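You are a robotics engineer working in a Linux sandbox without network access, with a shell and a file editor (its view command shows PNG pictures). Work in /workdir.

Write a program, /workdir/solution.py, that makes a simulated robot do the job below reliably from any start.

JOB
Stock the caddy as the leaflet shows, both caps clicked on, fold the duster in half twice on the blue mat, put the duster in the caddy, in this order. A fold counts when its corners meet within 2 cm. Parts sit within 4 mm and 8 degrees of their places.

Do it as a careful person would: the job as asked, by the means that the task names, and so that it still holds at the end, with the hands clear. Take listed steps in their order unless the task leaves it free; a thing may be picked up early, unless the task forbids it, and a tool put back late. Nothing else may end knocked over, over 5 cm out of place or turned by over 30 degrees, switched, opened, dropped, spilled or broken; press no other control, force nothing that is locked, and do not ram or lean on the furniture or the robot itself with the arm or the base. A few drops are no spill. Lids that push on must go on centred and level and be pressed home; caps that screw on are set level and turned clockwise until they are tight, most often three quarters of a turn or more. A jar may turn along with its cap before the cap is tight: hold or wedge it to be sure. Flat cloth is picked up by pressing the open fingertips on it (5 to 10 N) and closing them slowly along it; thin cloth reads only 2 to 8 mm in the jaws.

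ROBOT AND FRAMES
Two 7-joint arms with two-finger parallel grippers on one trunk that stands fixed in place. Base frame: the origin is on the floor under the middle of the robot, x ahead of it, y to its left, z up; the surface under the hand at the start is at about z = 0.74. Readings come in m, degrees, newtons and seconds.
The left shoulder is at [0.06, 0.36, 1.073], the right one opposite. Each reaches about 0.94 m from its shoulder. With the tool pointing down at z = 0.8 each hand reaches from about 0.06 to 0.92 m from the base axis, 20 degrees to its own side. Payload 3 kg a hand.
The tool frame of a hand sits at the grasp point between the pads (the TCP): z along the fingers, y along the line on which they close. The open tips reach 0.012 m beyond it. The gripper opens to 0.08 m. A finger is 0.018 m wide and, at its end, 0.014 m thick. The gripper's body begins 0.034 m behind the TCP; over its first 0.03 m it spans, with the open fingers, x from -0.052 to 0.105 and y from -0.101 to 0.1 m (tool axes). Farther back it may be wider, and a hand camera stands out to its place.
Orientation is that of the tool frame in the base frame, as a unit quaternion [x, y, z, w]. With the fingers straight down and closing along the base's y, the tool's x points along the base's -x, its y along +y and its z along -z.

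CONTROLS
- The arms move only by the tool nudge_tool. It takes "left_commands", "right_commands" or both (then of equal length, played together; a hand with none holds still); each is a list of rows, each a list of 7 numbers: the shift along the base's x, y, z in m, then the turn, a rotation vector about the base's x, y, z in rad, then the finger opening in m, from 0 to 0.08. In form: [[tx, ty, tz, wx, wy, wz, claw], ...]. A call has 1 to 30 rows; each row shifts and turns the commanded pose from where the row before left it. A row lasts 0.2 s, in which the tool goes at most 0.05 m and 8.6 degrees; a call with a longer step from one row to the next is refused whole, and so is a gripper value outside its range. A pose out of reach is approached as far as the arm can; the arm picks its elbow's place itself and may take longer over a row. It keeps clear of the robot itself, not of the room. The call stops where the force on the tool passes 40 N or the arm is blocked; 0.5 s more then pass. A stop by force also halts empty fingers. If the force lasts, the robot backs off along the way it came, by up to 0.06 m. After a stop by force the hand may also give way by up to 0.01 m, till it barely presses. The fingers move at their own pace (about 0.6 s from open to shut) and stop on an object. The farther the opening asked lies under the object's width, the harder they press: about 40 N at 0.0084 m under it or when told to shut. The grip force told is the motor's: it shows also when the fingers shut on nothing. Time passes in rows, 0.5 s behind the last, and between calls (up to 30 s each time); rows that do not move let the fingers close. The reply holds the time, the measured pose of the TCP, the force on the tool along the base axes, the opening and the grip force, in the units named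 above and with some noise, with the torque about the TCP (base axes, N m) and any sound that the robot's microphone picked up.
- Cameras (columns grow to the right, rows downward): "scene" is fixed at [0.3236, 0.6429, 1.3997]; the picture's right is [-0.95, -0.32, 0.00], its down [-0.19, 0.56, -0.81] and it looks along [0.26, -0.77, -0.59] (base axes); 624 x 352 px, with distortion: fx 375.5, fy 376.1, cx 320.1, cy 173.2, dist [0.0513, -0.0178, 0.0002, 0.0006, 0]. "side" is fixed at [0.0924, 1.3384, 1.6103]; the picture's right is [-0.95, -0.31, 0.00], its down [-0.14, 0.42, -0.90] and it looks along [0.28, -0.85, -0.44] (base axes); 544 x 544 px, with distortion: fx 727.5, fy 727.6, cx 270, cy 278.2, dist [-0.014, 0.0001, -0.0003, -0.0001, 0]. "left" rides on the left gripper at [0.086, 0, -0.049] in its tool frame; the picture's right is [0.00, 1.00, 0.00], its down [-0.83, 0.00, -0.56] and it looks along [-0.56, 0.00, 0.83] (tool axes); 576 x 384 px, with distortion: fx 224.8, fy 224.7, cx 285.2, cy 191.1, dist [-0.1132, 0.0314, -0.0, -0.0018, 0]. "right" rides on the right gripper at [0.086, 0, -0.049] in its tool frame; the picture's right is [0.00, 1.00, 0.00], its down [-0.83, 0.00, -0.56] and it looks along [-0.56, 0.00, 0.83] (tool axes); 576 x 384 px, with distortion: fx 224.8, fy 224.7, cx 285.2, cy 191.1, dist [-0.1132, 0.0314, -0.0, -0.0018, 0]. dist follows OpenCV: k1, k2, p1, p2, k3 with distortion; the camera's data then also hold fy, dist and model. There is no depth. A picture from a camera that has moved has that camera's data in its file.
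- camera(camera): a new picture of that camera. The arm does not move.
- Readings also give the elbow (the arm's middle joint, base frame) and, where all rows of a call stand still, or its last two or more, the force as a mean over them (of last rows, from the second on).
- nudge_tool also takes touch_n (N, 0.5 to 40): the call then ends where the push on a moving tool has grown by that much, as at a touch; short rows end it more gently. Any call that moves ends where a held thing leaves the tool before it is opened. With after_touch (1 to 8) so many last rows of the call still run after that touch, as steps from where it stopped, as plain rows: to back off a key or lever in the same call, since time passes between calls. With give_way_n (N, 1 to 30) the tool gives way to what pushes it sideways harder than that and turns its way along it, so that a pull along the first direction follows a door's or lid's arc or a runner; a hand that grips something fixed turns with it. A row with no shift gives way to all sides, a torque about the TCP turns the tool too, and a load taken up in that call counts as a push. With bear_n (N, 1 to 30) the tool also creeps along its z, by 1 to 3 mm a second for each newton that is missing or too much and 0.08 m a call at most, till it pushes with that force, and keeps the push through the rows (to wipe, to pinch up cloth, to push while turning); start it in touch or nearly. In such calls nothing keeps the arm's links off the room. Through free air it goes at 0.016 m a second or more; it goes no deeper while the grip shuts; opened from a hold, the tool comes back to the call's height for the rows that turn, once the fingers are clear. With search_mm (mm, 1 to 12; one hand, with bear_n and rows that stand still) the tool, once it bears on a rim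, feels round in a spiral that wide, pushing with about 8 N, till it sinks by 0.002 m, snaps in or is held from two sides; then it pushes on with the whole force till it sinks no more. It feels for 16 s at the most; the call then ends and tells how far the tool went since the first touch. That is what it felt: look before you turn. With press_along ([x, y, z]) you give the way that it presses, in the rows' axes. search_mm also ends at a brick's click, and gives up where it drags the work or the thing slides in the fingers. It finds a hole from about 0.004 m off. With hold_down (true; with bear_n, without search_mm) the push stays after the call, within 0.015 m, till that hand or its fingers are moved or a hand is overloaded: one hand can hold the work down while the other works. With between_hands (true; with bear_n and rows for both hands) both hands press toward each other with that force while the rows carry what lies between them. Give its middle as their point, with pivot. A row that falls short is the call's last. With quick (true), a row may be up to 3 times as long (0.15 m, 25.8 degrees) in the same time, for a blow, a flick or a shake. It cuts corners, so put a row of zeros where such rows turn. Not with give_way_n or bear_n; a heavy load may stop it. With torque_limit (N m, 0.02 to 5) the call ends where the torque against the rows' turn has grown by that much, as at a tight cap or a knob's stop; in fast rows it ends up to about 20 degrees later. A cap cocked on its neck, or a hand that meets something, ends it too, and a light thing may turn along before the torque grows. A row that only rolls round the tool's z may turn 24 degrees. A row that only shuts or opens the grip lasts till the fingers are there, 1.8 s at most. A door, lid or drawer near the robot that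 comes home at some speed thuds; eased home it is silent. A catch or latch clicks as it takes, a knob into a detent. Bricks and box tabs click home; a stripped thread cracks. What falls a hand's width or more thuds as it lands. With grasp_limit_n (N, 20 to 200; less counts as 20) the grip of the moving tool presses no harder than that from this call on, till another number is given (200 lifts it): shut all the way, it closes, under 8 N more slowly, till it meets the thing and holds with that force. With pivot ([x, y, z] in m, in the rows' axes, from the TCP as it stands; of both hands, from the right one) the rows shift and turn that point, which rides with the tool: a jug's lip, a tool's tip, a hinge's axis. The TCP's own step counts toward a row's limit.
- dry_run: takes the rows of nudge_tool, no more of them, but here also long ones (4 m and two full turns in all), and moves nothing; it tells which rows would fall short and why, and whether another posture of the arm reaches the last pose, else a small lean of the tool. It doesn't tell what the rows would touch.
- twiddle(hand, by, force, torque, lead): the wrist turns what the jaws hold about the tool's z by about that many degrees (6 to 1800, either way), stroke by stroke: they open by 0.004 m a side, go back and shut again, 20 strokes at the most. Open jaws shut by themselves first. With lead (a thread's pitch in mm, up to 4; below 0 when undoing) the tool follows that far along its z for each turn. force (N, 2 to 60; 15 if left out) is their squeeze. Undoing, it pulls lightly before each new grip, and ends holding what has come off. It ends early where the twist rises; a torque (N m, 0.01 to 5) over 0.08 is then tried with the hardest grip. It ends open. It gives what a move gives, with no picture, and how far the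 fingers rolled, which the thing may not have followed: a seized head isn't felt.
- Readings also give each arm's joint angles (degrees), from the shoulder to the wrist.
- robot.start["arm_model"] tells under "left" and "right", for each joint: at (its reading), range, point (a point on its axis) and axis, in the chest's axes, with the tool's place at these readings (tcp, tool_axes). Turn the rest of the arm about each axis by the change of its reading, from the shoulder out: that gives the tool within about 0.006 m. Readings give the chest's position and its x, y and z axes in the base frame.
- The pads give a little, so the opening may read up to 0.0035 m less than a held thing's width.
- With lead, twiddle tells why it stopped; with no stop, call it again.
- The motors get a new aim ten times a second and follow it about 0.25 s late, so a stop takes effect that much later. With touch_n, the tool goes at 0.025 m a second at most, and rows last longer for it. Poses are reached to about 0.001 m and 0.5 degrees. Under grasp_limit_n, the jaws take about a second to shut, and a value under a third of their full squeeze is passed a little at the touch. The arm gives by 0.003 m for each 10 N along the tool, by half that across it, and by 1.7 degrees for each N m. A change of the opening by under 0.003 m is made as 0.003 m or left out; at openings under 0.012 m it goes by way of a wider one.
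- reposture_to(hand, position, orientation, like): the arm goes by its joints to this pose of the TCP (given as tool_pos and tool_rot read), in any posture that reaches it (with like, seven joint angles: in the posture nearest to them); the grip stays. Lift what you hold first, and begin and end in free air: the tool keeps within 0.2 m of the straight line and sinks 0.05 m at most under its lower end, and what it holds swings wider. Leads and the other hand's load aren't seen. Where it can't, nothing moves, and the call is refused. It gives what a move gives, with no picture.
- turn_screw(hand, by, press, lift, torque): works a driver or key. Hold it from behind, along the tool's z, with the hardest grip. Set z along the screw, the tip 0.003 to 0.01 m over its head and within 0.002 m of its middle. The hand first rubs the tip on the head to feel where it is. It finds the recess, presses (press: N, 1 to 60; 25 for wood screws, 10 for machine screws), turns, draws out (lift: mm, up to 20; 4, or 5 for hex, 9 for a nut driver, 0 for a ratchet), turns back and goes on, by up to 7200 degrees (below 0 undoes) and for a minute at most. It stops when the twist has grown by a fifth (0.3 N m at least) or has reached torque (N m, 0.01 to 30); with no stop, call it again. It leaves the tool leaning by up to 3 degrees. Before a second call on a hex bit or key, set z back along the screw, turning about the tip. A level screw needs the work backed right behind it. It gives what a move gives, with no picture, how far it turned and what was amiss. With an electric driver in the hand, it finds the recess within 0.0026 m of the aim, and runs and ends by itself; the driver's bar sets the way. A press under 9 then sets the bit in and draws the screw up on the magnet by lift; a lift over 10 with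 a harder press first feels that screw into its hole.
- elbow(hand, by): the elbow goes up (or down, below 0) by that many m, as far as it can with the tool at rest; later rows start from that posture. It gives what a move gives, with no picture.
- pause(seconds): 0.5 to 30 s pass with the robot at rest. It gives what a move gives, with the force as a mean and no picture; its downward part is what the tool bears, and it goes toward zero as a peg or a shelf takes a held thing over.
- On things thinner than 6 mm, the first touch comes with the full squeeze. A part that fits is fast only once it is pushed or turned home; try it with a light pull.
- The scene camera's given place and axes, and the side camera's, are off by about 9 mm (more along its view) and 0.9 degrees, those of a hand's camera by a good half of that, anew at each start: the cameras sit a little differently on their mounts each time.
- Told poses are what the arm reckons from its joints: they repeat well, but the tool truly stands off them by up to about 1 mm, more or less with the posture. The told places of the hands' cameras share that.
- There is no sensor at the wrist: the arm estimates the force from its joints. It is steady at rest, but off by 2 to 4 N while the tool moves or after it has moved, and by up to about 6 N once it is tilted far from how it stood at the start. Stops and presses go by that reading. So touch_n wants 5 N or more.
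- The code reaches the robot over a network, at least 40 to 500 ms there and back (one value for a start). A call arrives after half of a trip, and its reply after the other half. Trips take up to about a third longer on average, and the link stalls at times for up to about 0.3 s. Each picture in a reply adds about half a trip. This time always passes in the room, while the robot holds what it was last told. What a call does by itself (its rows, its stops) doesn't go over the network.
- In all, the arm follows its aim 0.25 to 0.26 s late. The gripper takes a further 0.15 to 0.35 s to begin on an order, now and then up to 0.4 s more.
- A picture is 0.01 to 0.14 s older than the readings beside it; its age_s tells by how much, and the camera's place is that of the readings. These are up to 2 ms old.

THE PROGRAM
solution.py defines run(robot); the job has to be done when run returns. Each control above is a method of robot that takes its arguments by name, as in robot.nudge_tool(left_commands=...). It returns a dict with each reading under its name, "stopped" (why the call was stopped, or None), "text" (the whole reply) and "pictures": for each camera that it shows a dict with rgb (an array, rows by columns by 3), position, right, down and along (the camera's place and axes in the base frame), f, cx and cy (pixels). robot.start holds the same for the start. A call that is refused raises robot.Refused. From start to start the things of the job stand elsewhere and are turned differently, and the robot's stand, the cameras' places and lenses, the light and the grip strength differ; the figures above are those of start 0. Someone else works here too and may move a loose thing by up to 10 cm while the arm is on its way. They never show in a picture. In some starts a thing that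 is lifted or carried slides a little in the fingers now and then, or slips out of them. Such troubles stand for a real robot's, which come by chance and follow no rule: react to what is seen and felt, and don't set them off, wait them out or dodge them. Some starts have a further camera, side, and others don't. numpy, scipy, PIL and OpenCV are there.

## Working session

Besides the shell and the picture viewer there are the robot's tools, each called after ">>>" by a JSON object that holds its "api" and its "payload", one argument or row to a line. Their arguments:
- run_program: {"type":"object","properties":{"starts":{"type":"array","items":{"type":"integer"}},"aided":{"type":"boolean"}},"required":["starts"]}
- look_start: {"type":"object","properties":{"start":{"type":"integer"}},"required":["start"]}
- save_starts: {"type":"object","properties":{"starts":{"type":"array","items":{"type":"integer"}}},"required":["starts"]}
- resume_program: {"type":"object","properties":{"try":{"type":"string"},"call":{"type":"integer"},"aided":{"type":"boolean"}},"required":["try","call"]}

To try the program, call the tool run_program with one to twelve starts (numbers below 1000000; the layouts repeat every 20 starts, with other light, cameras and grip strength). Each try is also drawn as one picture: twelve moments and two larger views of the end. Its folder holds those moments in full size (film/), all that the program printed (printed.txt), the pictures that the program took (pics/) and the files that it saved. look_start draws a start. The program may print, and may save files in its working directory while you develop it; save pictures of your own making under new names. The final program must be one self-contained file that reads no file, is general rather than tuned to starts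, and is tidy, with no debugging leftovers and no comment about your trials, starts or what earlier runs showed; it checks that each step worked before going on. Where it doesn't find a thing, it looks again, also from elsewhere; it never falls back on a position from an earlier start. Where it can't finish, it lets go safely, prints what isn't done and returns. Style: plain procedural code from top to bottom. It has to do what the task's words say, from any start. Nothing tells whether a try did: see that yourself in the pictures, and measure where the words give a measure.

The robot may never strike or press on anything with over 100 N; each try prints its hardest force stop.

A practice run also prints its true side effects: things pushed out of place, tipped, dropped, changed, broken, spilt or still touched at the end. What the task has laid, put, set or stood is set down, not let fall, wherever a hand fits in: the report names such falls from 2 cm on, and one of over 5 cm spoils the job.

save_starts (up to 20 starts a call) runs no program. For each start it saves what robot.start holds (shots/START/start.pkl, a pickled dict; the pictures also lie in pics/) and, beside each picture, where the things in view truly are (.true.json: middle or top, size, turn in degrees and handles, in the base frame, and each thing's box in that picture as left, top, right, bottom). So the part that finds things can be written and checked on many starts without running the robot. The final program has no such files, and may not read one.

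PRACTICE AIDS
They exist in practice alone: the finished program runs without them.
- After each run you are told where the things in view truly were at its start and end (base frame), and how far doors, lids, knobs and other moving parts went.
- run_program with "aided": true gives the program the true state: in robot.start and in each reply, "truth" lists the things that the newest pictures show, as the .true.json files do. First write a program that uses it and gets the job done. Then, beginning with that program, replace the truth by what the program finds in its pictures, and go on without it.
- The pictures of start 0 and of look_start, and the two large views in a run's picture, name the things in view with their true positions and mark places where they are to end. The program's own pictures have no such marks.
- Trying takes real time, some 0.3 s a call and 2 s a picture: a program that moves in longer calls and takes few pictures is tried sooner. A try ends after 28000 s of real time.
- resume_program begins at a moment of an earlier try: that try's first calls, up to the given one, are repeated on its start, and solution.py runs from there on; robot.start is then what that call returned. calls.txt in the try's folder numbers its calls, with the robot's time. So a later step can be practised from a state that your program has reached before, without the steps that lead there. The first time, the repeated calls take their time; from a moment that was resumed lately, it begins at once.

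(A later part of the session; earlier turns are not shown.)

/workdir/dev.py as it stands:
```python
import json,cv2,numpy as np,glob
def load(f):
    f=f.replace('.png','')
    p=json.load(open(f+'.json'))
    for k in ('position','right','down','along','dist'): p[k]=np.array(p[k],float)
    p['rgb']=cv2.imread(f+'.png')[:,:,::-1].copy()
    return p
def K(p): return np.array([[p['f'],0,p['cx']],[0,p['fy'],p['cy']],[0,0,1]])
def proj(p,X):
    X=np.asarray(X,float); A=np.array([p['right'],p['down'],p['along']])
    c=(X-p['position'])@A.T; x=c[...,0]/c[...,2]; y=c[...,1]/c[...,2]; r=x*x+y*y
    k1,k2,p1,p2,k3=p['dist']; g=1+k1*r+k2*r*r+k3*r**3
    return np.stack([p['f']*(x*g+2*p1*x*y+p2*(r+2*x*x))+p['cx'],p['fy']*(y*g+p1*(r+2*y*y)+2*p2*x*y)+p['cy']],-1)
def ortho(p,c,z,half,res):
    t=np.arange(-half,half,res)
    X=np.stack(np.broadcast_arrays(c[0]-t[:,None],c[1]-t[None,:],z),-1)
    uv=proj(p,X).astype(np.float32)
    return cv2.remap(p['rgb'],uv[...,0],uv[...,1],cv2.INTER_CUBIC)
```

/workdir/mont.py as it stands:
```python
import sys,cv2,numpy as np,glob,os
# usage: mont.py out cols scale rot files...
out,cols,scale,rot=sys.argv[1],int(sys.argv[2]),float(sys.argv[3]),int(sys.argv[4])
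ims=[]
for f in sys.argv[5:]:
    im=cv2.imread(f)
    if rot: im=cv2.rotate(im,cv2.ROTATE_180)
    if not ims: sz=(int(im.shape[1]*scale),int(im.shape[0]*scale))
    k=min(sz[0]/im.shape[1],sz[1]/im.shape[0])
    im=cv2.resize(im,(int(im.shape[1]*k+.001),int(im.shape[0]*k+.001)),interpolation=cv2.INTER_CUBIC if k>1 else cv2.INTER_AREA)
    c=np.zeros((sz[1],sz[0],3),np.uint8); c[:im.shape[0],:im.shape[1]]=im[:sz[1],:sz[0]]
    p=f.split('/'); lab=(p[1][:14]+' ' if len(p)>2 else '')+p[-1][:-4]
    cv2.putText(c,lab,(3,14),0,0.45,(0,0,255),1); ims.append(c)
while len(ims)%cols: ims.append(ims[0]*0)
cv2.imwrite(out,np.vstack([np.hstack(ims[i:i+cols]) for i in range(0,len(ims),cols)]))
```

View /workdir/v/a.png

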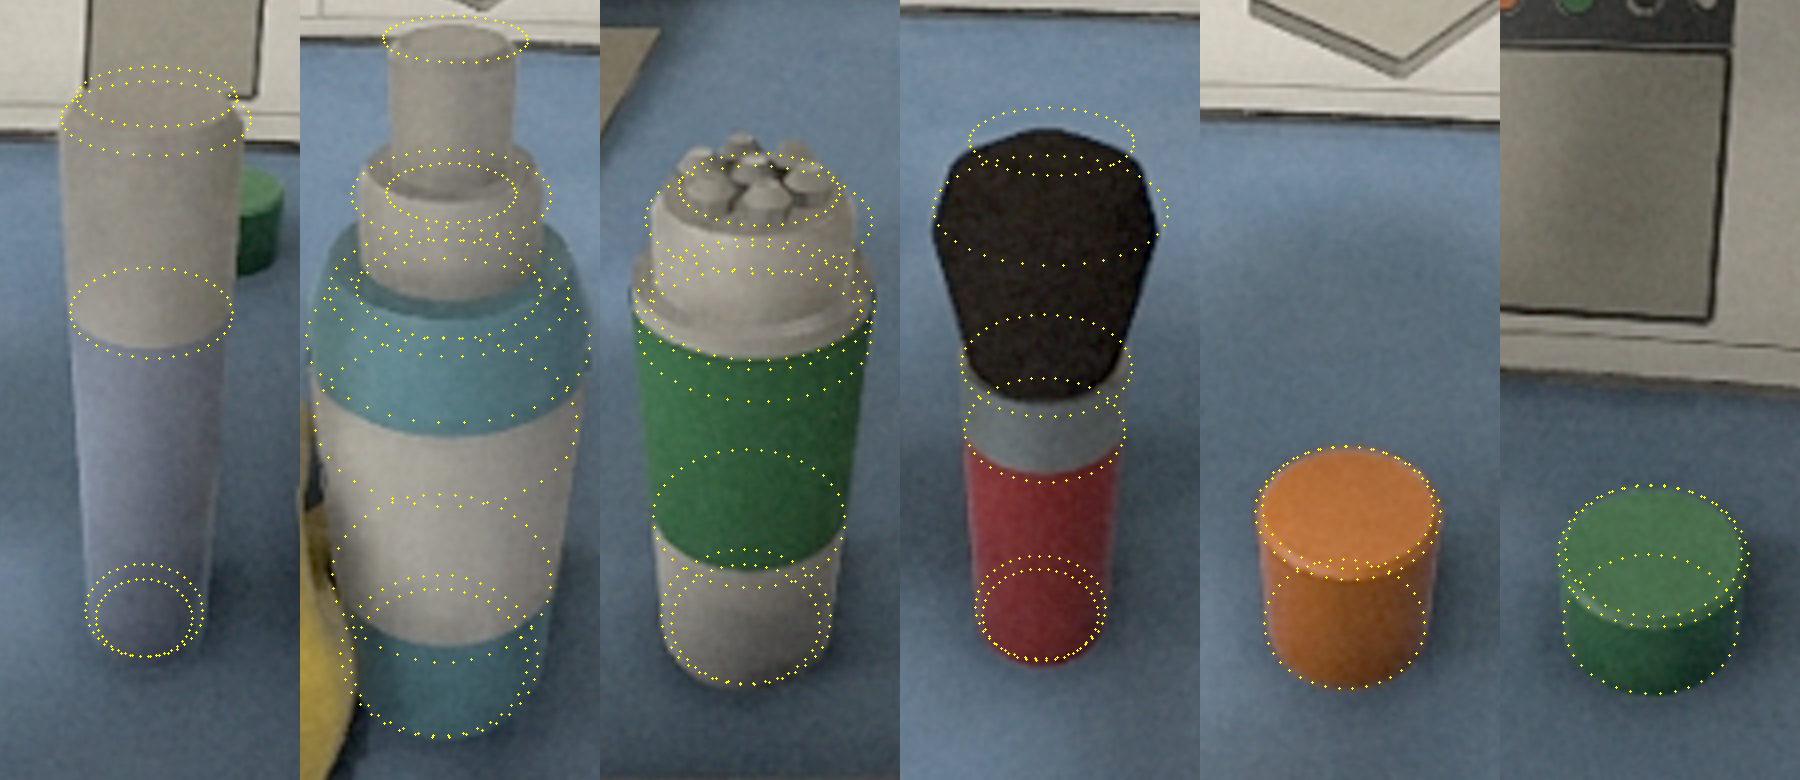

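```bash
cd /workdir; cat >> dev.py <<'E'
def ray(p,uv):
    x=cv2.undistortPoints(np.array(uv,float).reshape(-1,1,2),K(p),p['dist']).reshape(2)
    d=x[0]*p['right']+x[1]*p['down']+p['along']; return d/np.linalg.norm(d)
def tri(obs):
    A=np.zeros((3,3));b=np.zeros(3)
    for p,uv in obs:
        d=ray(p,uv);M=np.eye(3)-np.outer(d,d);A+=M;b+=M@p['position']
    return np.linalg.solve(A,b)
E
python3 - <<'E'
from dev import *
a=load('runs/004_start3/pics/028_right'); b=load('runs/004_start3/pics/030_right')
f=lambda x,y:(575-x/1.4,383-y/1.4)
print(tri([(a,f(562,1104-1074)),(b,f(1146-806,1104-1074))]), tri([(a,f(516,1104-1074)),(b,f(1105-806,1104-1074))]), tri([(a,f(585,1349-1074)),(b,f(1281-806,1352-1074))]))
E
mkdir -p src; cat > src/a_motion.py <<'E'
"""Stocks the cleaning caddy, spreads and folds the duster and lays it in the caddy."""
import cv2
import numpy as np
from scipy import ndimage
from scipy.optimize import least_squares
from scipy.spatial.transform import Rotation

TABLE = 0.74
UP = np.array([0.0, 0.0, 1.0])
DOWN = Rotation.from_quat([0, 1, 0, 0])
OPEN = 0.08
TIP = 0.012                      # from the TCP to the fingertips
HANDS = ("left", "right")


# ---------------------------------------------------------------- moving the hands

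def at(xy, height):
    """The point that lies so high above the table."""
    return np.array([xy[0], xy[1], TABLE + height])


def unit(v):
    return np.asarray(v, float) / max(np.linalg.norm(v), 1e-9)


def heading(degrees):
    return np.array([np.cos(np.radians(degrees)), np.sin(np.radians(degrees))])


def bearing(v):
    return np.degrees(np.arctan2(v[1], v[0]))


def wrap(degrees, period=360):
    return (degrees + period / 2) % period - period / 2


def facing(yaw, lean=0.0, roll=0.0):
    """Fingers down and the camera looking toward yaw; lean swings the fingertips that way."""
    return Rotation.from_euler("ZYX", [yaw, -lean, roll], degrees=True) * DOWN


def tool_pos(job, hand):
    return np.array(job["now"][hand + "_tool_pos"])


def tool_rot(job, hand):
    return Rotation.from_quat(job["now"][hand + "_tool_rot"])


def tool_angles(job, hand):
    """The yaw, lean and roll that facing() takes."""
    return (tool_rot(job, hand) * DOWN.inv()).as_euler("ZYX", degrees=True) * [1, -1, 1]


def jaw_width(job, hand):
    return job["now"][hand + "_gripper_width"]


def tool_force(job, hand):
    return np.array(job["now"][hand + "_wrist_force"])


def play(job, rows, **options):
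    """Plays rows ({hand: rows}) in as many calls as it takes; returns why they stopped, or None."""
    count = len(next(iter(rows.values())))
    for first in range(0, count, 30):
        commands = {hand + "_commands": [[float(v) for v in row] for row in own[first:first + 30]]
                    for hand, own in rows.items()}
        job["now"] = job["robot"].nudge_tool(**commands, **options)
        for hand in rows:
            job["claw"][hand] = commands[hand + "_commands"][-1][6]
        if job["now"]["stopped"]:
            return job["now"]["stopped"]
    return None


def follow(job, paths, step=0.04, claw=None, rest=0, **options):
    """Leads the hands together through their waypoints, {hand: [(place, angles or None), ...]}."""
    rows = {hand: [] for hand in paths}
    place = {hand: tool_pos(job, hand) for hand in paths}
    angles = {hand: tool_angles(job, hand) for hand in paths}
    opening = {hand: job["claw"][hand] if claw is None else claw for hand in paths}
    for leg in zip(*paths.values()):
        shift, turn = {}, {}
        for hand, (goal, goal_angles) in zip(paths, leg):
            shift[hand] = goal - place[hand]
            turn[hand] = np.zeros(3)
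            if goal_angles is not None:
                turn[hand] = np.append(goal_angles, [0, 0])[:3] - angles[hand]
        count = int(max(max(np.linalg.norm(shift[h]) / step, np.abs(turn[h]).sum() / 8.2) for h in paths)) + 1
        for hand in paths:
            for _ in range(count):
                before = facing(*angles[hand])
                angles[hand] = angles[hand] + turn[hand] / count
                swing = (facing(*angles[hand]) * before.inv()).as_rotvec()
                rows[hand].append([*shift[hand] / count, *swing, opening[hand]])
            place[hand] = place[hand] + shift[hand]
    for hand in paths:
        rows[hand] += [[0] * 6 + [opening[hand]]] * rest
    return play(job, rows, **options)


def move(job, hand, place, angles=None, **options):
    return follow(job, {hand: [(np.asarray(place, float), angles)]}, **options)


def shift(job, hand, by, **options):
    return move(job, hand, tool_pos(job, hand) + by, **options)


def set_claw(job, hands, opening, rows=2, **options):
    return play(job, {hand: [[0] * 6 + [opening]] * rows for hand in hands}, **options)
E
cat > src/t_stock.py <<'E'

HAND_BOXES = [(-0.024, 0.024, 0.103, 0.034), (-0.034, 0.034, 0.103, 0.06), (-0.054, 0.0, 0.022, 0.046), (0.0, 0.108, 0.02, 0.04)]
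def clearance(place, yaw, opening, points):
    local = facing(yaw).inv().apply(points - place)
    boxes = HAND_BOXES + [(-0.01, 0.01, opening / 2 + 0.015, -TIP), (-0.012, 0.012, opening / 2 + 0.029, 0.01)]
    return min(np.linalg.norm([np.maximum(np.maximum(a - local[:, 0], local[:, 0] - b), 0), np.maximum(np.abs(local[:, 1]) - w, 0), np.maximum(h + local[:, 2], 0)], axis=0).min() for a, b, w, h in boxes)
P = {'screen spray':(0.032,0.096,0.064,0),'spray cap':(0.025,0.026,0.017,0),'swab tube':(0.026,0.071,0.048,1),'tube cap':(0.027,0.017,0.0135,1),'dusting brush':(0.02,0.075,0.044,2),'key cleaner':(0.018,0.08,0.06,3)}
HOLES=[0.0663,0.0155,-0.0306,-0.0719]
def truth(job, cam='right'):
    r = job['robot'].camera(camera=cam)
    for t in r['truth']:
        job['T'][t['name']+('_t' if 'top' in t else '')] = t
    return job['T']
def say(job, tag, hand='right'):
    n=job['now']
    print(tag, n['clock'], n[hand+'_tool_pos'], n[hand+'_wrist_force'], n[hand+'_gripper_width'], n[hand+'_gripper_force'], n['stopped'], {k:v for k,v in n.items() if not k.startswith(('left','right','chest','text','clock','stopped','pict','truth'))})
def run(robot):
    job = {'robot': robot, 'now': robot.start, 'claw': {'left': OPEN, 'right': OPEN}, 'T': {}}
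    for t in robot.start['truth']: job['T'][t['name']+('_t' if 'top' in t else '')] = t
    T = job['T']
    move(job, 'left', [0.42, 0.3, 1.08], 0)
    cy = T['caddy']['yaw'] + 90; cc = np.array(T['caddy']['centre'][:2]); blk = cc + 0.092*heading(cy)
    for yaw, h, f in ((0,0.22,0),(-80,0.13,0),(0,0.13,0),(0,0.13,0.09),(80,0.13,0),(80,0.22,0.09)):
        move(job, 'right', at(blk+f*heading(yaw), h), yaw, rest=1); truth(job)
    def pts(skip):
        o=[]
        for n,(d,h,_,_) in P.items():
            if n not in skip:
                c=np.array(T[n]['centre']); o+=[np.append(c[:2]+d/2*heading(a), T[n]['foot_top_z'][1]) for a in range(0,360,30)]
        m=T['blue mat_t']['top']
        o+=[[x,m[1]-0.39,1.2] for x in np.arange(0,m[0]-0.16,0.01)]
        return np.array(o)
    for n,(d,h,g,k) in P.items():
        c = np.array(T[n]['centre'][:2]); hole = blk + HOLES[k]*heading(cy+90)
        base = {'spray cap':'screen spray','tube cap':'swab tube'}.get(n)
        seat = {'spray cap':0.074,'tube cap':0.062}.get(n,0.002); mouth = {'spray cap':0.098,'tube cap':0.073}.get(n,0.024)
        if base: hole = np.array(T[base]['centre'][:2])
        ys = range(-90,91,10); o = pts([n])
        y1 = max(ys, key=lambda y: min(clearance(at(c,g),y,d+0.02,o),0.02)-abs(y)*2e-5)
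        o = pts([n,base])
        y2 = max(ys, key=lambda y: min(clearance(at(hole,g+seat),y,d+0.014,o),0.02)-abs(y-y1)*2e-5)
        print('==',n,y1,y2)
        move(job,'right',at(c,0.13),y1,claw=d+0.02,rest=1); truth(job)
        move(job,'right',at(c,g),y1,step=0.02,rest=1); truth(job)
        set_claw(job,['right'],0,grasp_limit_n=30); say(job,'grip'); truth(job)
        move(job,'right',at(c,g+0.12),y1,step=0.03); truth(job)
        move(job,'right',at(hole,g+0.12),y2); 
        move(job,'right',at(hole,g+mouth+0.006),y2,step=0.02,rest=2); truth(job); say(job,'over'); print(T[n]['centre'],T[n]['tilt'],hole)
        move(job,'right',at(hole,g+seat-0.004),y2,step=0.003,touch_n=6); say(job,'touch')
        if base or tool_pos(job,'right')[2]>TABLE+g+seat+0.003:
            play(job,{'right':[[0]*7]*10},bear_n=26 if base else 8,search_mm=3); say(job,'search')
        truth(job); print(T[n]['centre'],T[n]['tilt'],T[n]['foot_top_z'],T['caddy']['centre'])
        set_claw(job,['right'],d+0.014)
        move(job,'right',at(hole,0.14),y2,step=0.02); truth(job); print(T[n]['centre'],T[n]['tilt'],T[n]['foot_top_z'])
E
cat src/a_motion.py src/t_stock.py > solution.py
```

```text
[ 0.55953188 -0.54377596  1.03731386] [ 0.59942788 -0.55172588  1.03763917] [ 0.38131362 -0.6345512   0.68779431]
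```

>>> {"api": "run_program", "payload": {
  "starts": [3],
  "aided": true
}}

```text
start 3: the program ran to its end; ended at 199 s after 112 calls; force stops 0; side effects: none; picture: runs/005_start3/film.png
truly, at the start (base frame, m): screen spray middle [0.723, -0.2, 0.788], turned -55.0 degrees; swab tube middle [0.868, -0.382, 0.775], turned -39.0 degrees; dusting brush middle [0.623, -0.211, 0.777], turned -85.0 degrees; key cleaner middle [0.758, -0.328, 0.78], turned -106.0 degrees; spray cap middle [0.605, -0.152, 0.753], turned 168.0 degrees; tube cap middle [0.56, -0.218, 0.748], turned -87.0 degrees; duster middle [0.589, 0.047, 0.76], its own corners [[0.56, 0.029, 0.741], [0.615, -0.031, 0.741], [0.54, -0.002, 0.757], [0.647, 0.125, 0.748]], 23% lying open; blue mat top [0.747, -0.157, 0.74], turned -90.0 degrees; caddy top [0.542, -0.386, 0.744], turned -90.0 degrees; caddy middle [0.574, -0.386, 0.752], turned -90.0 degrees; postal box lid flap middle [0.602, 0.3, 0.741], turned to 0.0 degrees (shut 90.0, open 0.0); keyboard middle [0.29, -0.708, 1.044], turned -180.0 degrees; postal box lid middle [0.602, 0.397, 0.741], turned to 0.0 degrees (shut 90.0, open 0.0); postal box right lid wing middle [0.49, 0.394, 0.741], turned to 0.0 degrees (shut 90.0, open 0.0); postal box left lid wing middle [0.714, 0.394, 0.741], turned to 0.0 degrees (shut 90.0, open 0.0)
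truly, at the end (base frame, m): screen spray middle [0.666, -0.319, 0.792], turned -45.0 degrees; swab tube middle [0.666, -0.37, 0.779], turned -39.0 degrees; dusting brush middle [0.665, -0.417, 0.781], turned 25.0 degrees; key cleaner middle [0.665, -0.458, 0.784], turned -45.0 degrees; spray cap middle [0.666, -0.319, 0.831], turned 174.0 degrees; tube cap middle [0.666, -0.37, 0.815], turned 38.0 degrees; duster middle [0.589, 0.047, 0.76], its own corners [[0.56, 0.029, 0.741], [0.615, -0.031, 0.741], [0.54, -0.002, 0.757], [0.647, 0.125, 0.748]], 23% lying open; blue mat top [0.747, -0.157, 0.74], turned -90.0 degrees; caddy top [0.542, -0.385, 0.744], turned -90.0 degrees; caddy middle [0.574, -0.385, 0.752], turned -90.0 degrees; postal box right lid wing middle [0.49, 0.394, 0.741], turned to 0.0 degrees (shut 90.0, open 0.0); postal box lid flap middle [0.602, 0.3, 0.741], turned to 0.0 degrees (shut 90.0, open 0.0); postal box lid middle [0.602, 0.397, 0.741], turned to 0.0 degrees (shut 90.0, open 0.0); postal box right back ear middle [0.48, 0.5, 0.741], turned to 0.0 degrees (shut 90.0, open 0.0); postal box back wall middle [0.602, 0.499, 0.741], turned to -0.0 degrees (shut 90.0, open 0.0)
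truly, parts that move: postal box lid flap turns from 90 (shut) to 0 (open) degrees: 0 at the start, 0 to 0 on the way, 0 at the end; postal box lid turns from 90 (shut) to 0 (open) degrees: 0 at the start, 0 to 0 on the way, 0 at the end; postal box right lid wing turns from 90 (shut) to 0 (open) degrees: 0 at the start, 0 to 0 on the way, 0 at the end; postal box left lid wing turns from 90 (shut) to 0 (open) degrees: 0 at the start, 0 to 0 on the way, 0 at the end; postal box right back ear turns from 90 (shut) to 0 (open) degrees: 0 at the start, 0 to 0 on the way, 0 at the end; postal box back wall turns from 90 (shut) to 0 (open) degrees: -0 at the start, -0 to -0 on the way, -0 at the end
0 [0.818, 0.844]
== swab tube 0 0
grip 85.8 [0.8665, -0.3827, 0.821] [-1.0, 1.1, -1.0] 0.0194 28.1 None {}
over 92.7 [0.6676, -0.3697, 0.824] [-1.1, 1.9, 11.8] 0.0196 27.8 None {}
[0.668, -0.37, 0.78] 3 [ 0.666  -0.3705]
touch 94.3 [0.6672, -0.3697, 0.8241] [1.5, 0.5, 1.1] 0.0196 27.7 stopped in row 3 (right hand): the force on the tool changed by as much as was asked; the commanded pose now lies on the row's line, as far along as the tool got {}
search 111.5 [0.6665, -0.3695, 0.8208] [-0.5, 1.9, 6.6] 0.0194 28.1 None {'the right tool went since the first touch': [-0.0003, -0.0001, -0.0031]}
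[0.668, -0.37, 0.78] 1 [0.744, 0.815] [0.574, -0.385, 0.752]
[0.667, -0.37, 0.779] 0 [0.744, 0.815]
== tube cap -30 90
grip 122.3 [0.5598, -0.2183, 0.7525] [1.7, 0.5, -0.2] 0.0266 28.2 None {}
over 130.3 [0.667, -0.3698, 0.8325] [1.0, 0.8, -0.7] 0.0266 27.9 None {}
[0.667, -0.37, 0.829] 0 [ 0.667 -0.37 ]
touch 133.1 [0.6676, -0.3701, 0.8179] [0.3, 1.4, -1.0] 0.0266 28.3 stopped in row 8 (right hand): the force on the tool changed by as much as was asked; the commanded pose now lies on the row's line, as far along as the tool got {'heard': 'snap'}
search 150.5 [0.6662, -0.3674, 0.8169] [-2.8, 0.3, 10.2] 0.0264 27.7 None {'the right tool went since the first touch': [-0.0017, 0.0026, -0.0007]}
[0.666, -0.367, 0.815] 2 [0.805, 0.824] [0.574, -0.385, 0.752]
[0.666, -0.37, 0.815] 0 [0.806, 0.823]
== dusting brush -20 90
grip 162.9 [0.6235, -0.2115, 0.7843] [0.7, 1.4, 2.3] 0.0194 28.6 None {}
over 170.9 [0.6657, -0.4166, 0.8136] [-1.2, 0.4, -1.1] 0.0194 28.2 None {}
[0.666, -0.417, 0.807] 0 [ 0.666  -0.4166]
touch 174.1 [0.6654, -0.4168, 0.7882] [0.5, 0.1, -0.4] 0.0194 28.4 stopped in row 11 (right hand): the force on the tool changed by as much as was asked; the commanded pose now lies on the row's line, as far along as the tool got {}
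[0.665, -0.417, 0.782] 0 [0.744, 0.819] [0.574, -0.385, 0.752]
[0.665, -0.417, 0.781] 0 [0.744, 0.819]
== key cleaner 30 90
grip 184.8 [0.7589, -0.3283, 0.8001] [-0.9, 0.6, -0.5] 0.0169 27.9 None {}
over 191.5 [0.6662, -0.4582, 0.8299] [1.3, 0.2, -1.6] 0.0169 28.1 None {}
[0.666, -0.458, 0.81] 1 [ 0.666  -0.4579]
touch 195.0 [0.6663, -0.458, 0.804] [-0.5, 1.2, -0.5] 0.0169 27.8 stopped in row 11 (right hand): the force on the tool changed by as much as was asked; the commanded pose now lies on the row's line, as far along as the tool got {}
[0.666, -0.458, 0.784] 1 [0.744, 0.824] [0.574, -0.385, 0.752]
[0.665, -0.458, 0.784] 0 [0.744, 0.824]
```

```bash
cd /workdir; head -16 runs/005_start3/printed.txt | cut -c1-330; python3 mont.py v/a.png 3 0.9 1 $(ls runs/005_start3/pics/*_right.png | sed -n '8,25p')
```

```text
== screen spray 0 0
grip 28.0 [0.7229, -0.2005, 0.8043] [-0.6, 0.3, -0.5] 0.0312 27.5 None {}
over 34.1 [0.6662, -0.3202, 0.8335] [-0.1, -0.7, 0.6] 0.0312 28.0 None {}
[0.666, -0.32, 0.817] 0 [ 0.666  -0.3197]
touch 37.5 [0.6669, -0.3209, 0.8081] [-1.0, 0.9, 0.7] 0.0312 27.7 stopped in row 11 (right hand): the force on the tool changed by as much as was asked; the commanded pose now lies on the row's line, as far along as the tool got {}
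[0.667, -0.321, 0.792] 0 [0.744, 0.84] [0.574, -0.385, 0.752]
[0.666, -0.32, 0.792] 0 [0.744, 0.84]
== spray cap 70 70
grip 48.4 [0.6057, -0.1527, 0.7566] [0.7, -0.4, -0.5] 0.0243 28.0 None {}
over 54.0 [0.6657, -0.3209, 0.8607] [-0.4, 0.5, -0.9] 0.0243 28.2 None {}
[0.666, -0.32, 0.859] 0 [ 0.666 -0.32 ]
touch 57.4 [0.6665, -0.32, 0.8338] [0.8, 1.4, -0.8] 0.0243 27.8 stopped in row 12 (right hand): the force on the tool changed by as much as was asked; the commanded pose now lies on the row's line, as far along as the tool got {'heard': 'snap'}
search 74.8 [0.6653, -0.3176, 0.8326] [-0.6, -3.9, 10.9] 0.0239 28.0 None {'the right tool went since the first touch': [-0.0009, 0.0024, -0.0007]}
[0.666, -0.317, 0.831] 2 [0.818, 0.845] [0.574, -0.385, 0.752]
[0.666, -0.319, 0.831] 0 [0.818, 0.844]
== swab tube 0 0
```

View /workdir/v/a.png

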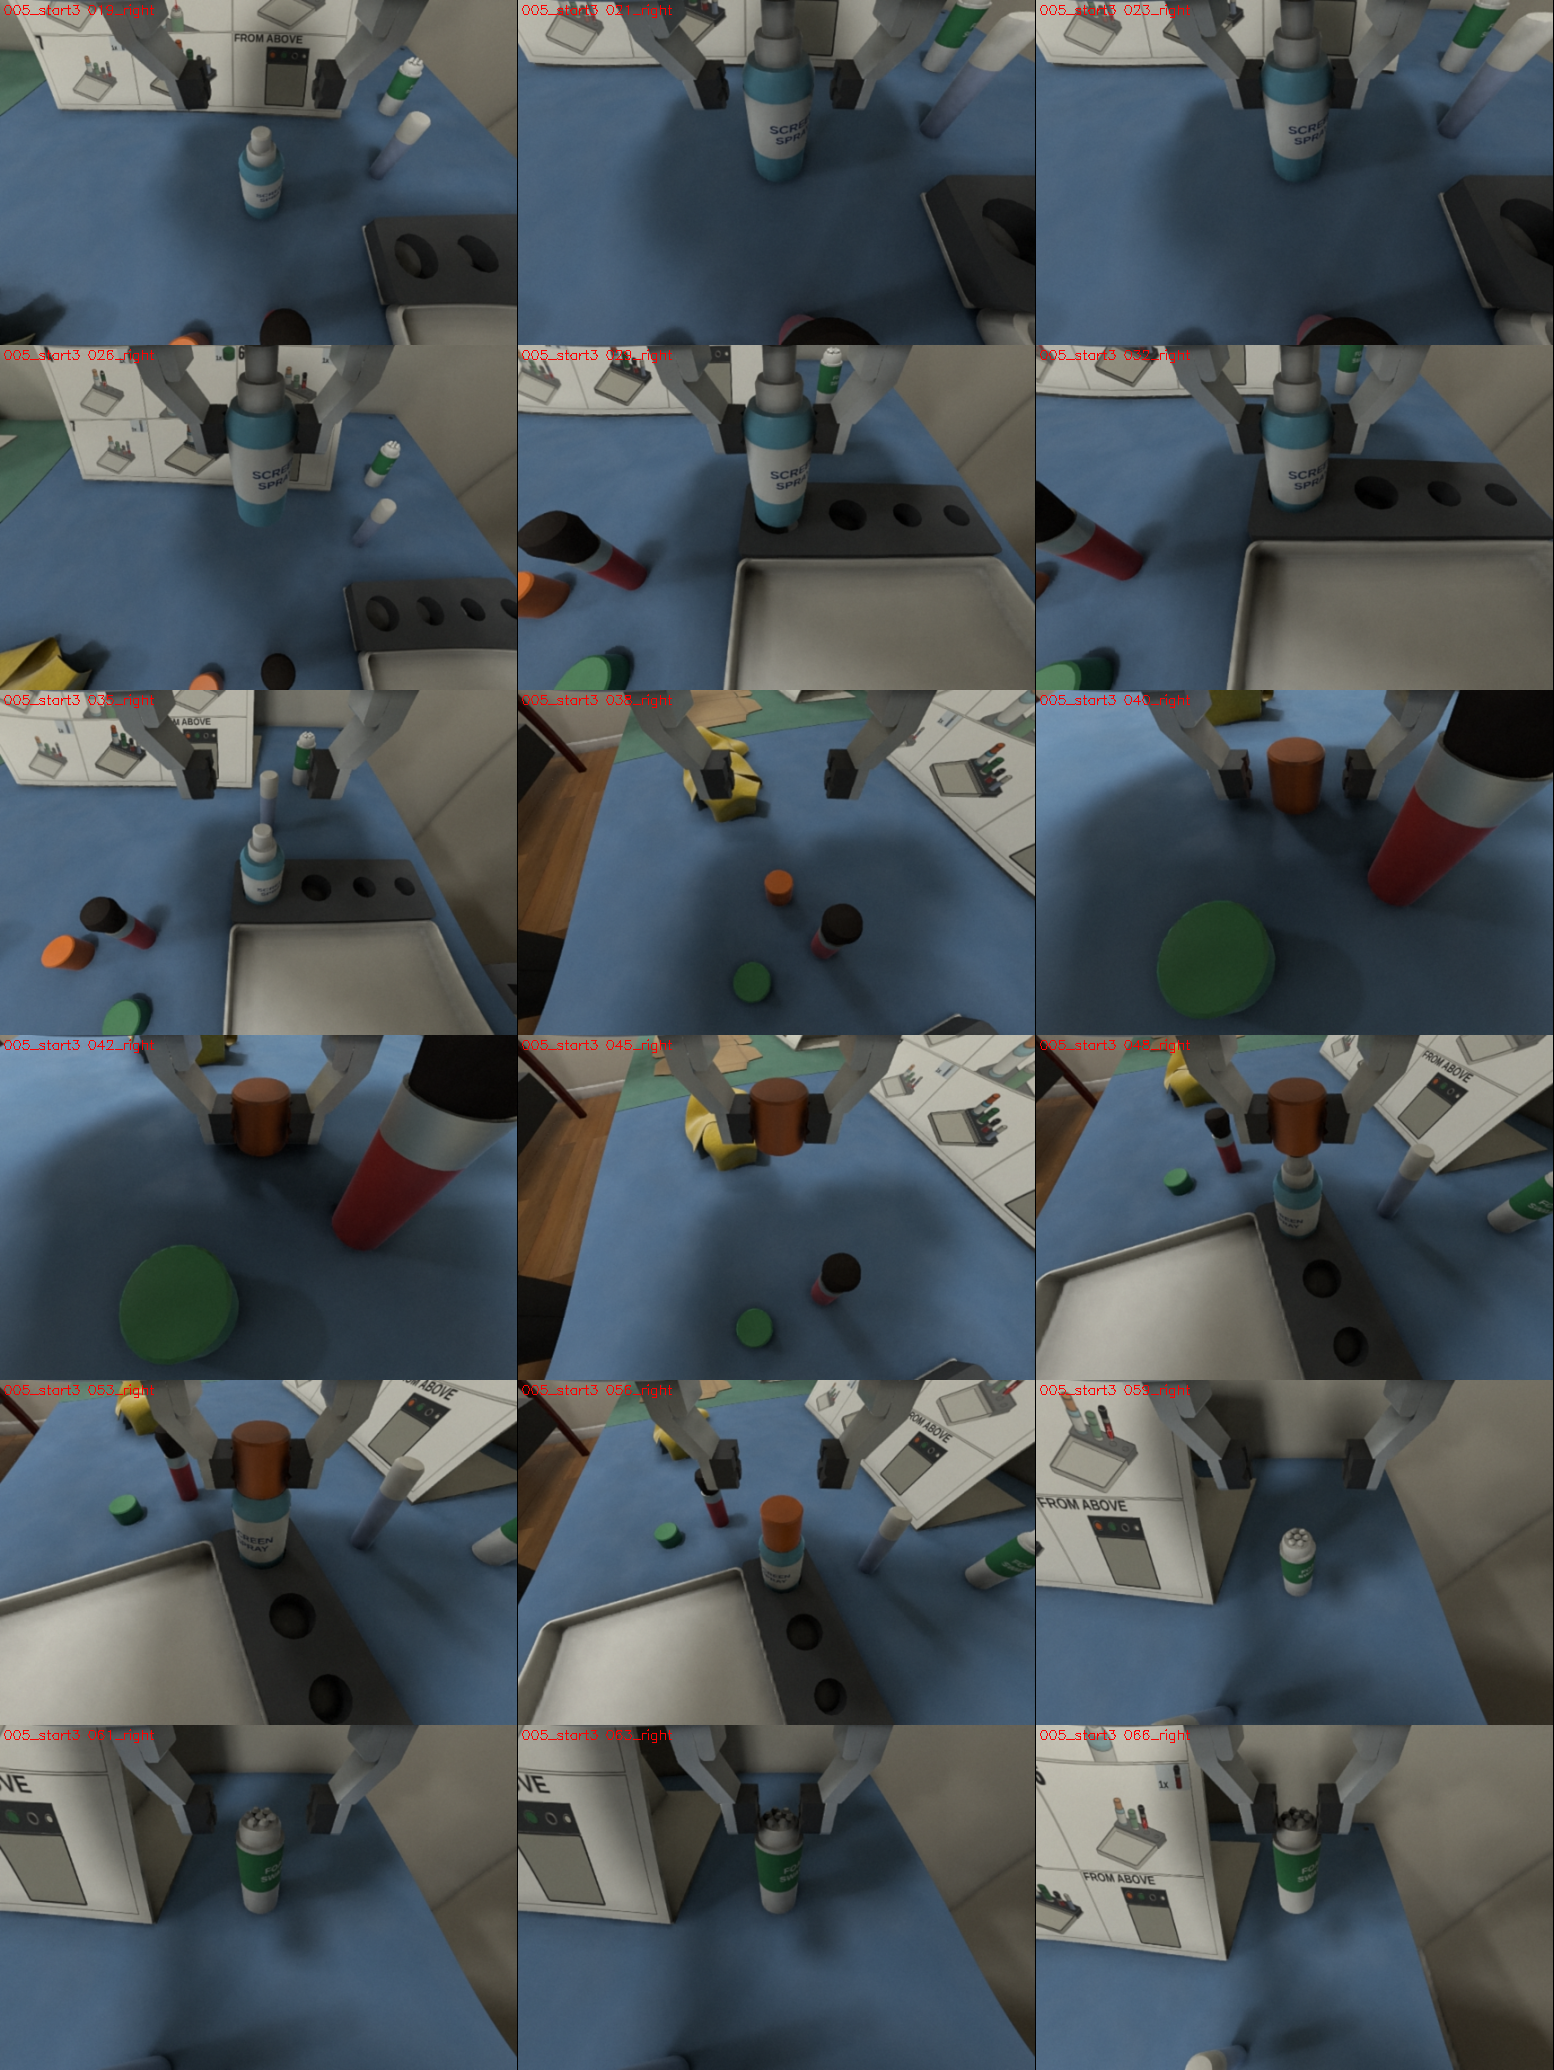

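```bash
cd /workdir
cat > src/t_common.py <<'E'

def truth(job, cam='right'):
    r = job['robot'].camera(camera=cam)
    for t in r['truth']:
        job['T'][t['name']+('_t' if 'top' in t else '')] = t
    d=[t for t in r['truth'] if t['name']=='duster']
    if d: print('   duster', d[0]['own_corners'], d[0]['lies_open'], d[0]['top_z'], {k:v for k,v in d[0].items() if k not in ('name','centre','corners','own_corners','lies_open','top_z','box')})
    return job['T']
def say(job, tag, hand='right'):
    n=job['now']
    print(tag, n['clock'], n[hand+'_tool_pos'], n[hand+'_wrist_force'], n[hand+'_gripper_width'], n[hand+'_gripper_force'], (n['stopped'] or '')[:90], {k:v for k,v in n.items() if not k.startswith(('left','right','chest','text','clock','stopped','pict','truth','arm_m'))})
def begin(robot):
    job = {'robot': robot, 'now': robot.start, 'claw': {h: (0.0 if robot.start[h+'_gripper_force']>5 else robot.start[h+'_gripper_width']) for h in HANDS}, 'T': {}}
    for t in robot.start.get('truth',[]): job['T'][t['name']+('_t' if 'top' in t else '')] = t
    return job
E
cat > src/t_cloth.py <<'E'

def pinch(job, hand, xy, yaw, opening=0.03):
    move(job, hand, at(xy, 0.10), yaw, claw=opening)
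    move(job, hand, at(xy, 0.025), yaw)
    move(job, hand, at(xy, 0.005), yaw, step=0.004, touch_n=5); say(job,'touch',hand)
    play(job, {hand: [[0]*6+[w] for w in list(np.linspace(opening,0,8))+[0,0]]}, bear_n=7, grasp_limit_n=200); say(job,'pinch',hand)
def run(robot):
    job = begin(robot); T = job['T']
    move(job,'right',[0.6,-0.3,1.0],90)
    move(job,'left',[0.62,0.06,0.95],0); truth(job,'left')
    c = np.array(T['duster']['own_corners'][3][:2]); m = np.array(T['duster']['centre'][:2])
    u = unit(m-c)
    pinch(job,'left',c+0.015*u, wrap(bearing(u)+90,180))
    truth(job,'left')
    move(job,'left',[0.6,0.05,0.95],0); say(job,'up','left')
    move(job,'left',[0.6,0.05,1.22],0,rest=4); say(job,'up','left')
    move(job,'right',[0.6,-0.25,1.0],(90,45)); truth(job); truth(job,'scene'); truth(job,'left')
    move(job,'right',[0.5,-0.35,1.05],(90,0))
    follow(job,{'left':[(at((0.6,-0.18),0.44),0),(at((0.6,-0.1),0.3),0),(at((0.6,0.03),0.14),0),(at((0.6,0.17),0.03),0)]},step=0.03)
    truth(job,'scene')
    move(job,'right',[0.6,-0.15,0.98],(90,0)); truth(job)
E
cat src/a_motion.py src/t_common.py src/t_cloth.py > solution.py
```

```text
(no output)
```

>>> {"api": "resume_program", "payload": {
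  "try": "005_start3",
  "call": 112,
  "aided": true
}}

```text
start 3: the program ran to its end; ended at 232 s after 19 calls; force stops 0; side effects: ck cloth is still touched; picture: runs/006_start3/film.png
truly, at the start (base frame, m): screen spray middle [0.723, -0.2, 0.788], turned -55.0 degrees; swab tube middle [0.868, -0.382, 0.775], turned -39.0 degrees; dusting brush middle [0.623, -0.211, 0.777], turned -85.0 degrees; key cleaner middle [0.758, -0.328, 0.78], turned -106.0 degrees; spray cap middle [0.605, -0.152, 0.753], turned 168.0 degrees; tube cap middle [0.56, -0.218, 0.748], turned -87.0 degrees; duster middle [0.589, 0.047, 0.76], its own corners [[0.56, 0.029, 0.741], [0.615, -0.031, 0.741], [0.54, -0.002, 0.757], [0.647, 0.125, 0.748]], 23% lying open; blue mat top [0.747, -0.157, 0.74], turned -90.0 degrees; caddy top [0.542, -0.386, 0.744], turned -90.0 degrees; caddy middle [0.574, -0.386, 0.752], turned -90.0 degrees; postal box lid flap middle [0.602, 0.3, 0.741], turned to 0.0 degrees (shut 90.0, open 0.0); keyboard middle [0.29, -0.708, 1.044], turned -180.0 degrees; postal box lid middle [0.602, 0.397, 0.741], turned to 0.0 degrees (shut 90.0, open 0.0); postal box right lid wing middle [0.49, 0.394, 0.741], turned to 0.0 degrees (shut 90.0, open 0.0); postal box left lid wing middle [0.714, 0.394, 0.741], turned to 0.0 degrees (shut 90.0, open 0.0)
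truly, at the end (base frame, m): screen spray middle [0.666, -0.319, 0.792], turned -45.0 degrees; swab tube middle [0.666, -0.37, 0.779], turned -39.0 degrees; dusting brush middle [0.665, -0.417, 0.781], turned 25.0 degrees; key cleaner middle [0.665, -0.458, 0.784], turned -45.0 degrees; spray cap middle [0.666, -0.319, 0.831], turned 174.0 degrees; tube cap middle [0.666, -0.37, 0.815], turned 38.0 degrees; duster middle [0.581, -0.141, 1.0], its own corners [[0.591, -0.125, 0.939], [0.552, -0.165, 0.821], [0.644, -0.135, 0.943], [0.599, -0.135, 1.173]], 15% lying open; blue mat top [0.747, -0.157, 0.74], turned -90.0 degrees; caddy top [0.542, -0.385, 0.744], turned -90.0 degrees; caddy middle [0.574, -0.385, 0.752], turned -90.0 degrees
truly, parts that move: postal box lid flap turns from 90 (shut) to 0 (open) degrees: 0 at the start, 0 to 0 on the way, 0 at the end; postal box lid turns from 90 (shut) to 0 (open) degrees: 0 at the start, 0 to 0 on the way, 0 at the end; postal box right lid wing turns from 90 (shut) to 0 (open) degrees: 0 at the start, 0 to 0 on the way, 0 at the end; postal box left lid wing turns from 90 (shut) to 0 (open) degrees: 0 at the start, 0 to 0 on the way, 0 at the end; postal box right back ear turns from 90 (shut) to 0 (open) degrees: 0 at the start, 0 to 0 on the way, 0 at the end; postal box back wall turns from 90 (shut) to 0 (open) degrees: -0 at the start, -0 to -0 on the way, -0 at the end
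   duster [[0.56, 0.029, 0.741], [0.615, -0.031, 0.741], [0.54, -0.002, 0.757], [0.647, 0.125, 0.748]] 0.23 0.792 {}
touch 209.1 [0.6378, 0.1125, 0.7545] [-0.3, -0.4, -0.2] 0.0302 0.2 stopped in row 5 (left hand): the force on the tool changed by as much as was asked; the c {}
pinch 216.9 [0.6384, 0.1116, 0.7541] [-1.2, -1.4, 6.7] 0.0023 6.6  {}
   duster [[0.56, 0.028, 0.741], [0.614, -0.031, 0.741], [0.54, 0.008, 0.753], [0.637, 0.112, 0.741]] 0.23 0.786 {}
up 219.4 [0.5994, 0.0508, 0.9453] [-1.1, -0.8, -2.0] 0.0023 7.2  {}
up 222.3 [0.6002, 0.0504, 1.2198] [-1.1, -0.1, -1.2] 0.0023 6.8  {}
   duster [[0.588, 0.064, 0.973], [0.553, 0.024, 0.854], [0.644, 0.058, 0.975], [0.6, 0.051, 1.206]] 0.16 1.222 {}
   duster [[0.582, 0.068, 0.974], [0.555, 0.023, 0.854], [0.642, 0.069, 0.974], [0.6, 0.051, 1.206]] 0.15 1.222 {}
   duster [[0.587, 0.065, 0.973], [0.554, 0.022, 0.854], [0.648, 0.054, 0.976], [0.6, 0.051, 1.206]] 0.15 1.222 {}
   duster [[0.588, -0.13, 0.938], [0.557, -0.165, 0.821], [0.645, -0.137, 0.943], [0.599, -0.135, 1.173]] 0.15 1.189 {}
   duster [[0.589, -0.118, 0.94], [0.549, -0.154, 0.821], [0.644, -0.134, 0.943], [0.599, -0.135, 1.173]] 0.15 1.189 {}
```

```bash
cd /workdir; d=$(ls -d runs/* | tail -1); python3 mont.py v/a.png 3 0.9 0 $(ls $d/pics/*.png | tail -7)
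```

```text
(no output)
```

View /workdir/v/a.png

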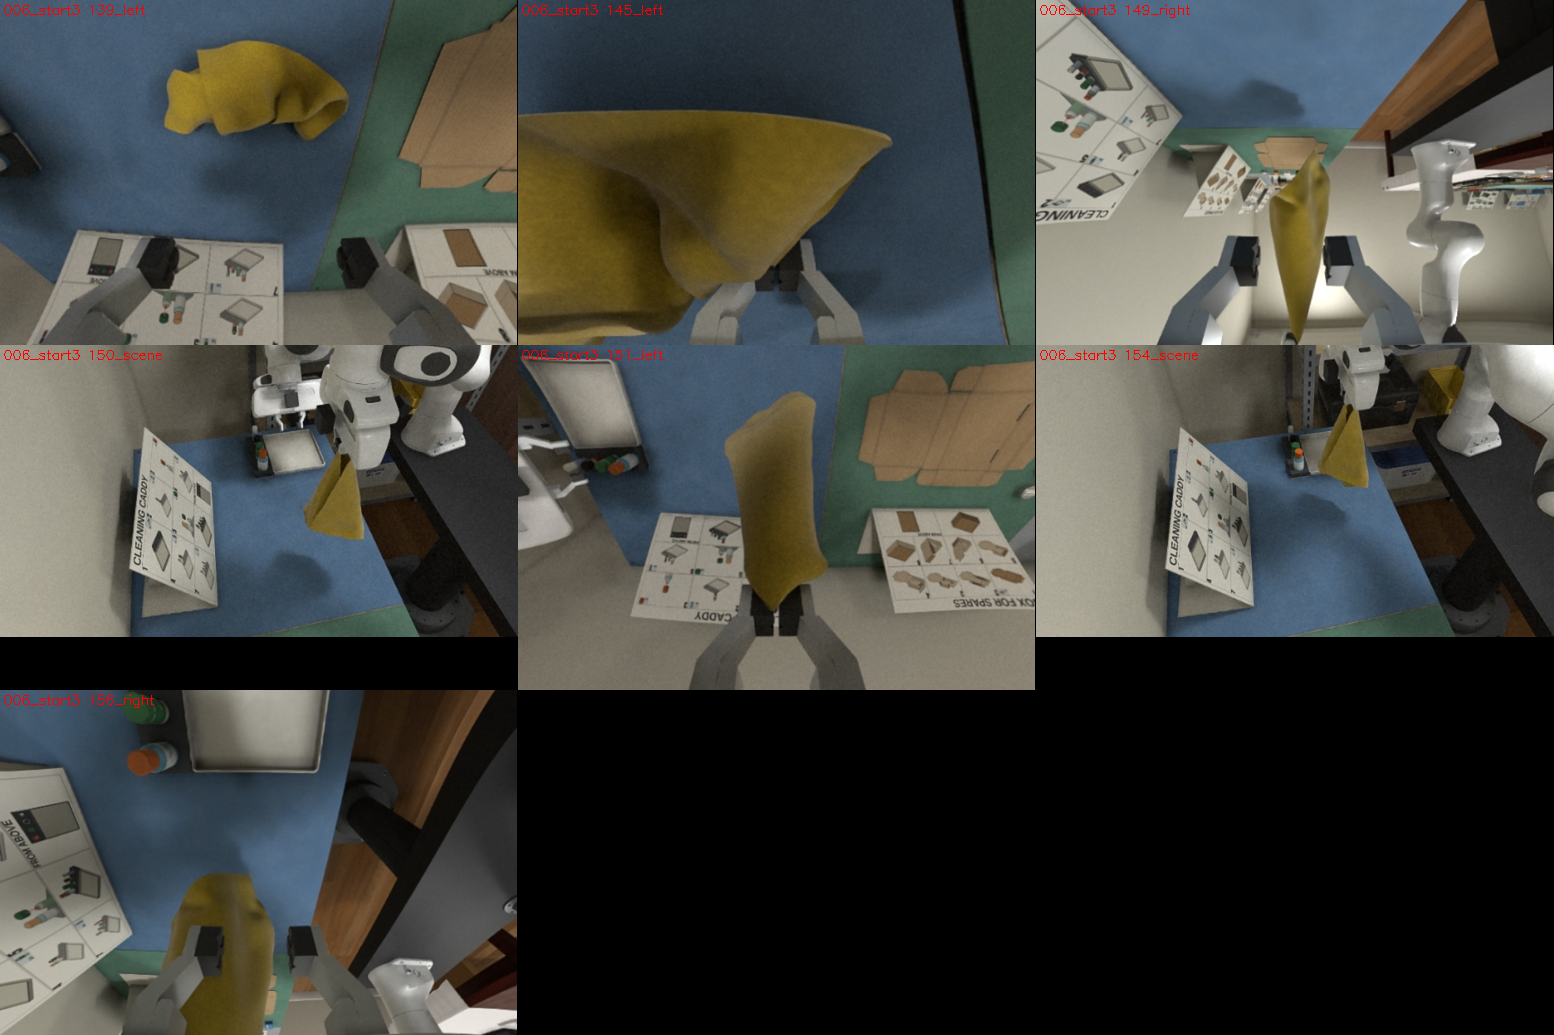

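```bash
cd /workdir; cat runs/006_start3/calls.txt | tail -20 | tr '\n' ';'; cat >> src/t_common.py <<'E'
_play = play
def play(job, rows, **o):
    s = _play(job, rows, **o)
    if s and 'as much as was asked' not in s: print('STOP', job['now']['clock'], s)
    x={k:v for k,v in job['now'].items() if not k.startswith(('left_','right_','chest','text','clock','stopped','pict','truth','arm_m')) and 'joints allow' not in k}
    if x: print('NOTE', job['now']['clock'], x)
    return s
E
cat > src/t_cloth.py <<'E'

def run(robot):
    job = begin(robot); T = job['T']
    set_claw(job,['left'],0,grasp_limit_n=60); say(job,'limit','left')
    move(job,'right',[0.45,-0.42,1.0],0)
    for yaw in (0,-90,-150,90):
        move(job,'left',at((0.6,0.0),0.42),yaw)
        follow(job,{'left':[(at((0.6,-0.17),0.41),yaw)]},step=0.03,rest=3)
        follow(job,{'left':[(at((0.6,-0.17),0.37),yaw),(at((0.6,0.17),0.03),yaw)]},step=0.03)
        move(job,'right',[0.6,-0.10,0.98],(90,-10)); truth(job)
        move(job,'right',[0.45,-0.42,1.0],0)
        truth(job,'scene')
E
cat src/a_motion.py src/t_common.py src/t_cloth.py > solution.py
```

```text
112 198.5 s camera;113 200.5 s nudge_tool;114 203.8 s nudge_tool;115 204.1 s camera;116 206.1 s nudge_tool;117 207.3 s nudge_tool;118 209.1 s nudge_tool;119 216.9 s nudge_tool;120 217.1 s camera;121 219.4 s nudge_tool;122 222.3 s nudge_tool;123 224.2 s nudge_tool;124 224.5 s camera;125 224.8 s camera;126 225.2 s camera;127 227.4 s nudge_tool;128 230.1 s nudge_tool;129 230.3 s camera;130 231.9 s nudge_tool;131 232.2 s camera;
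```

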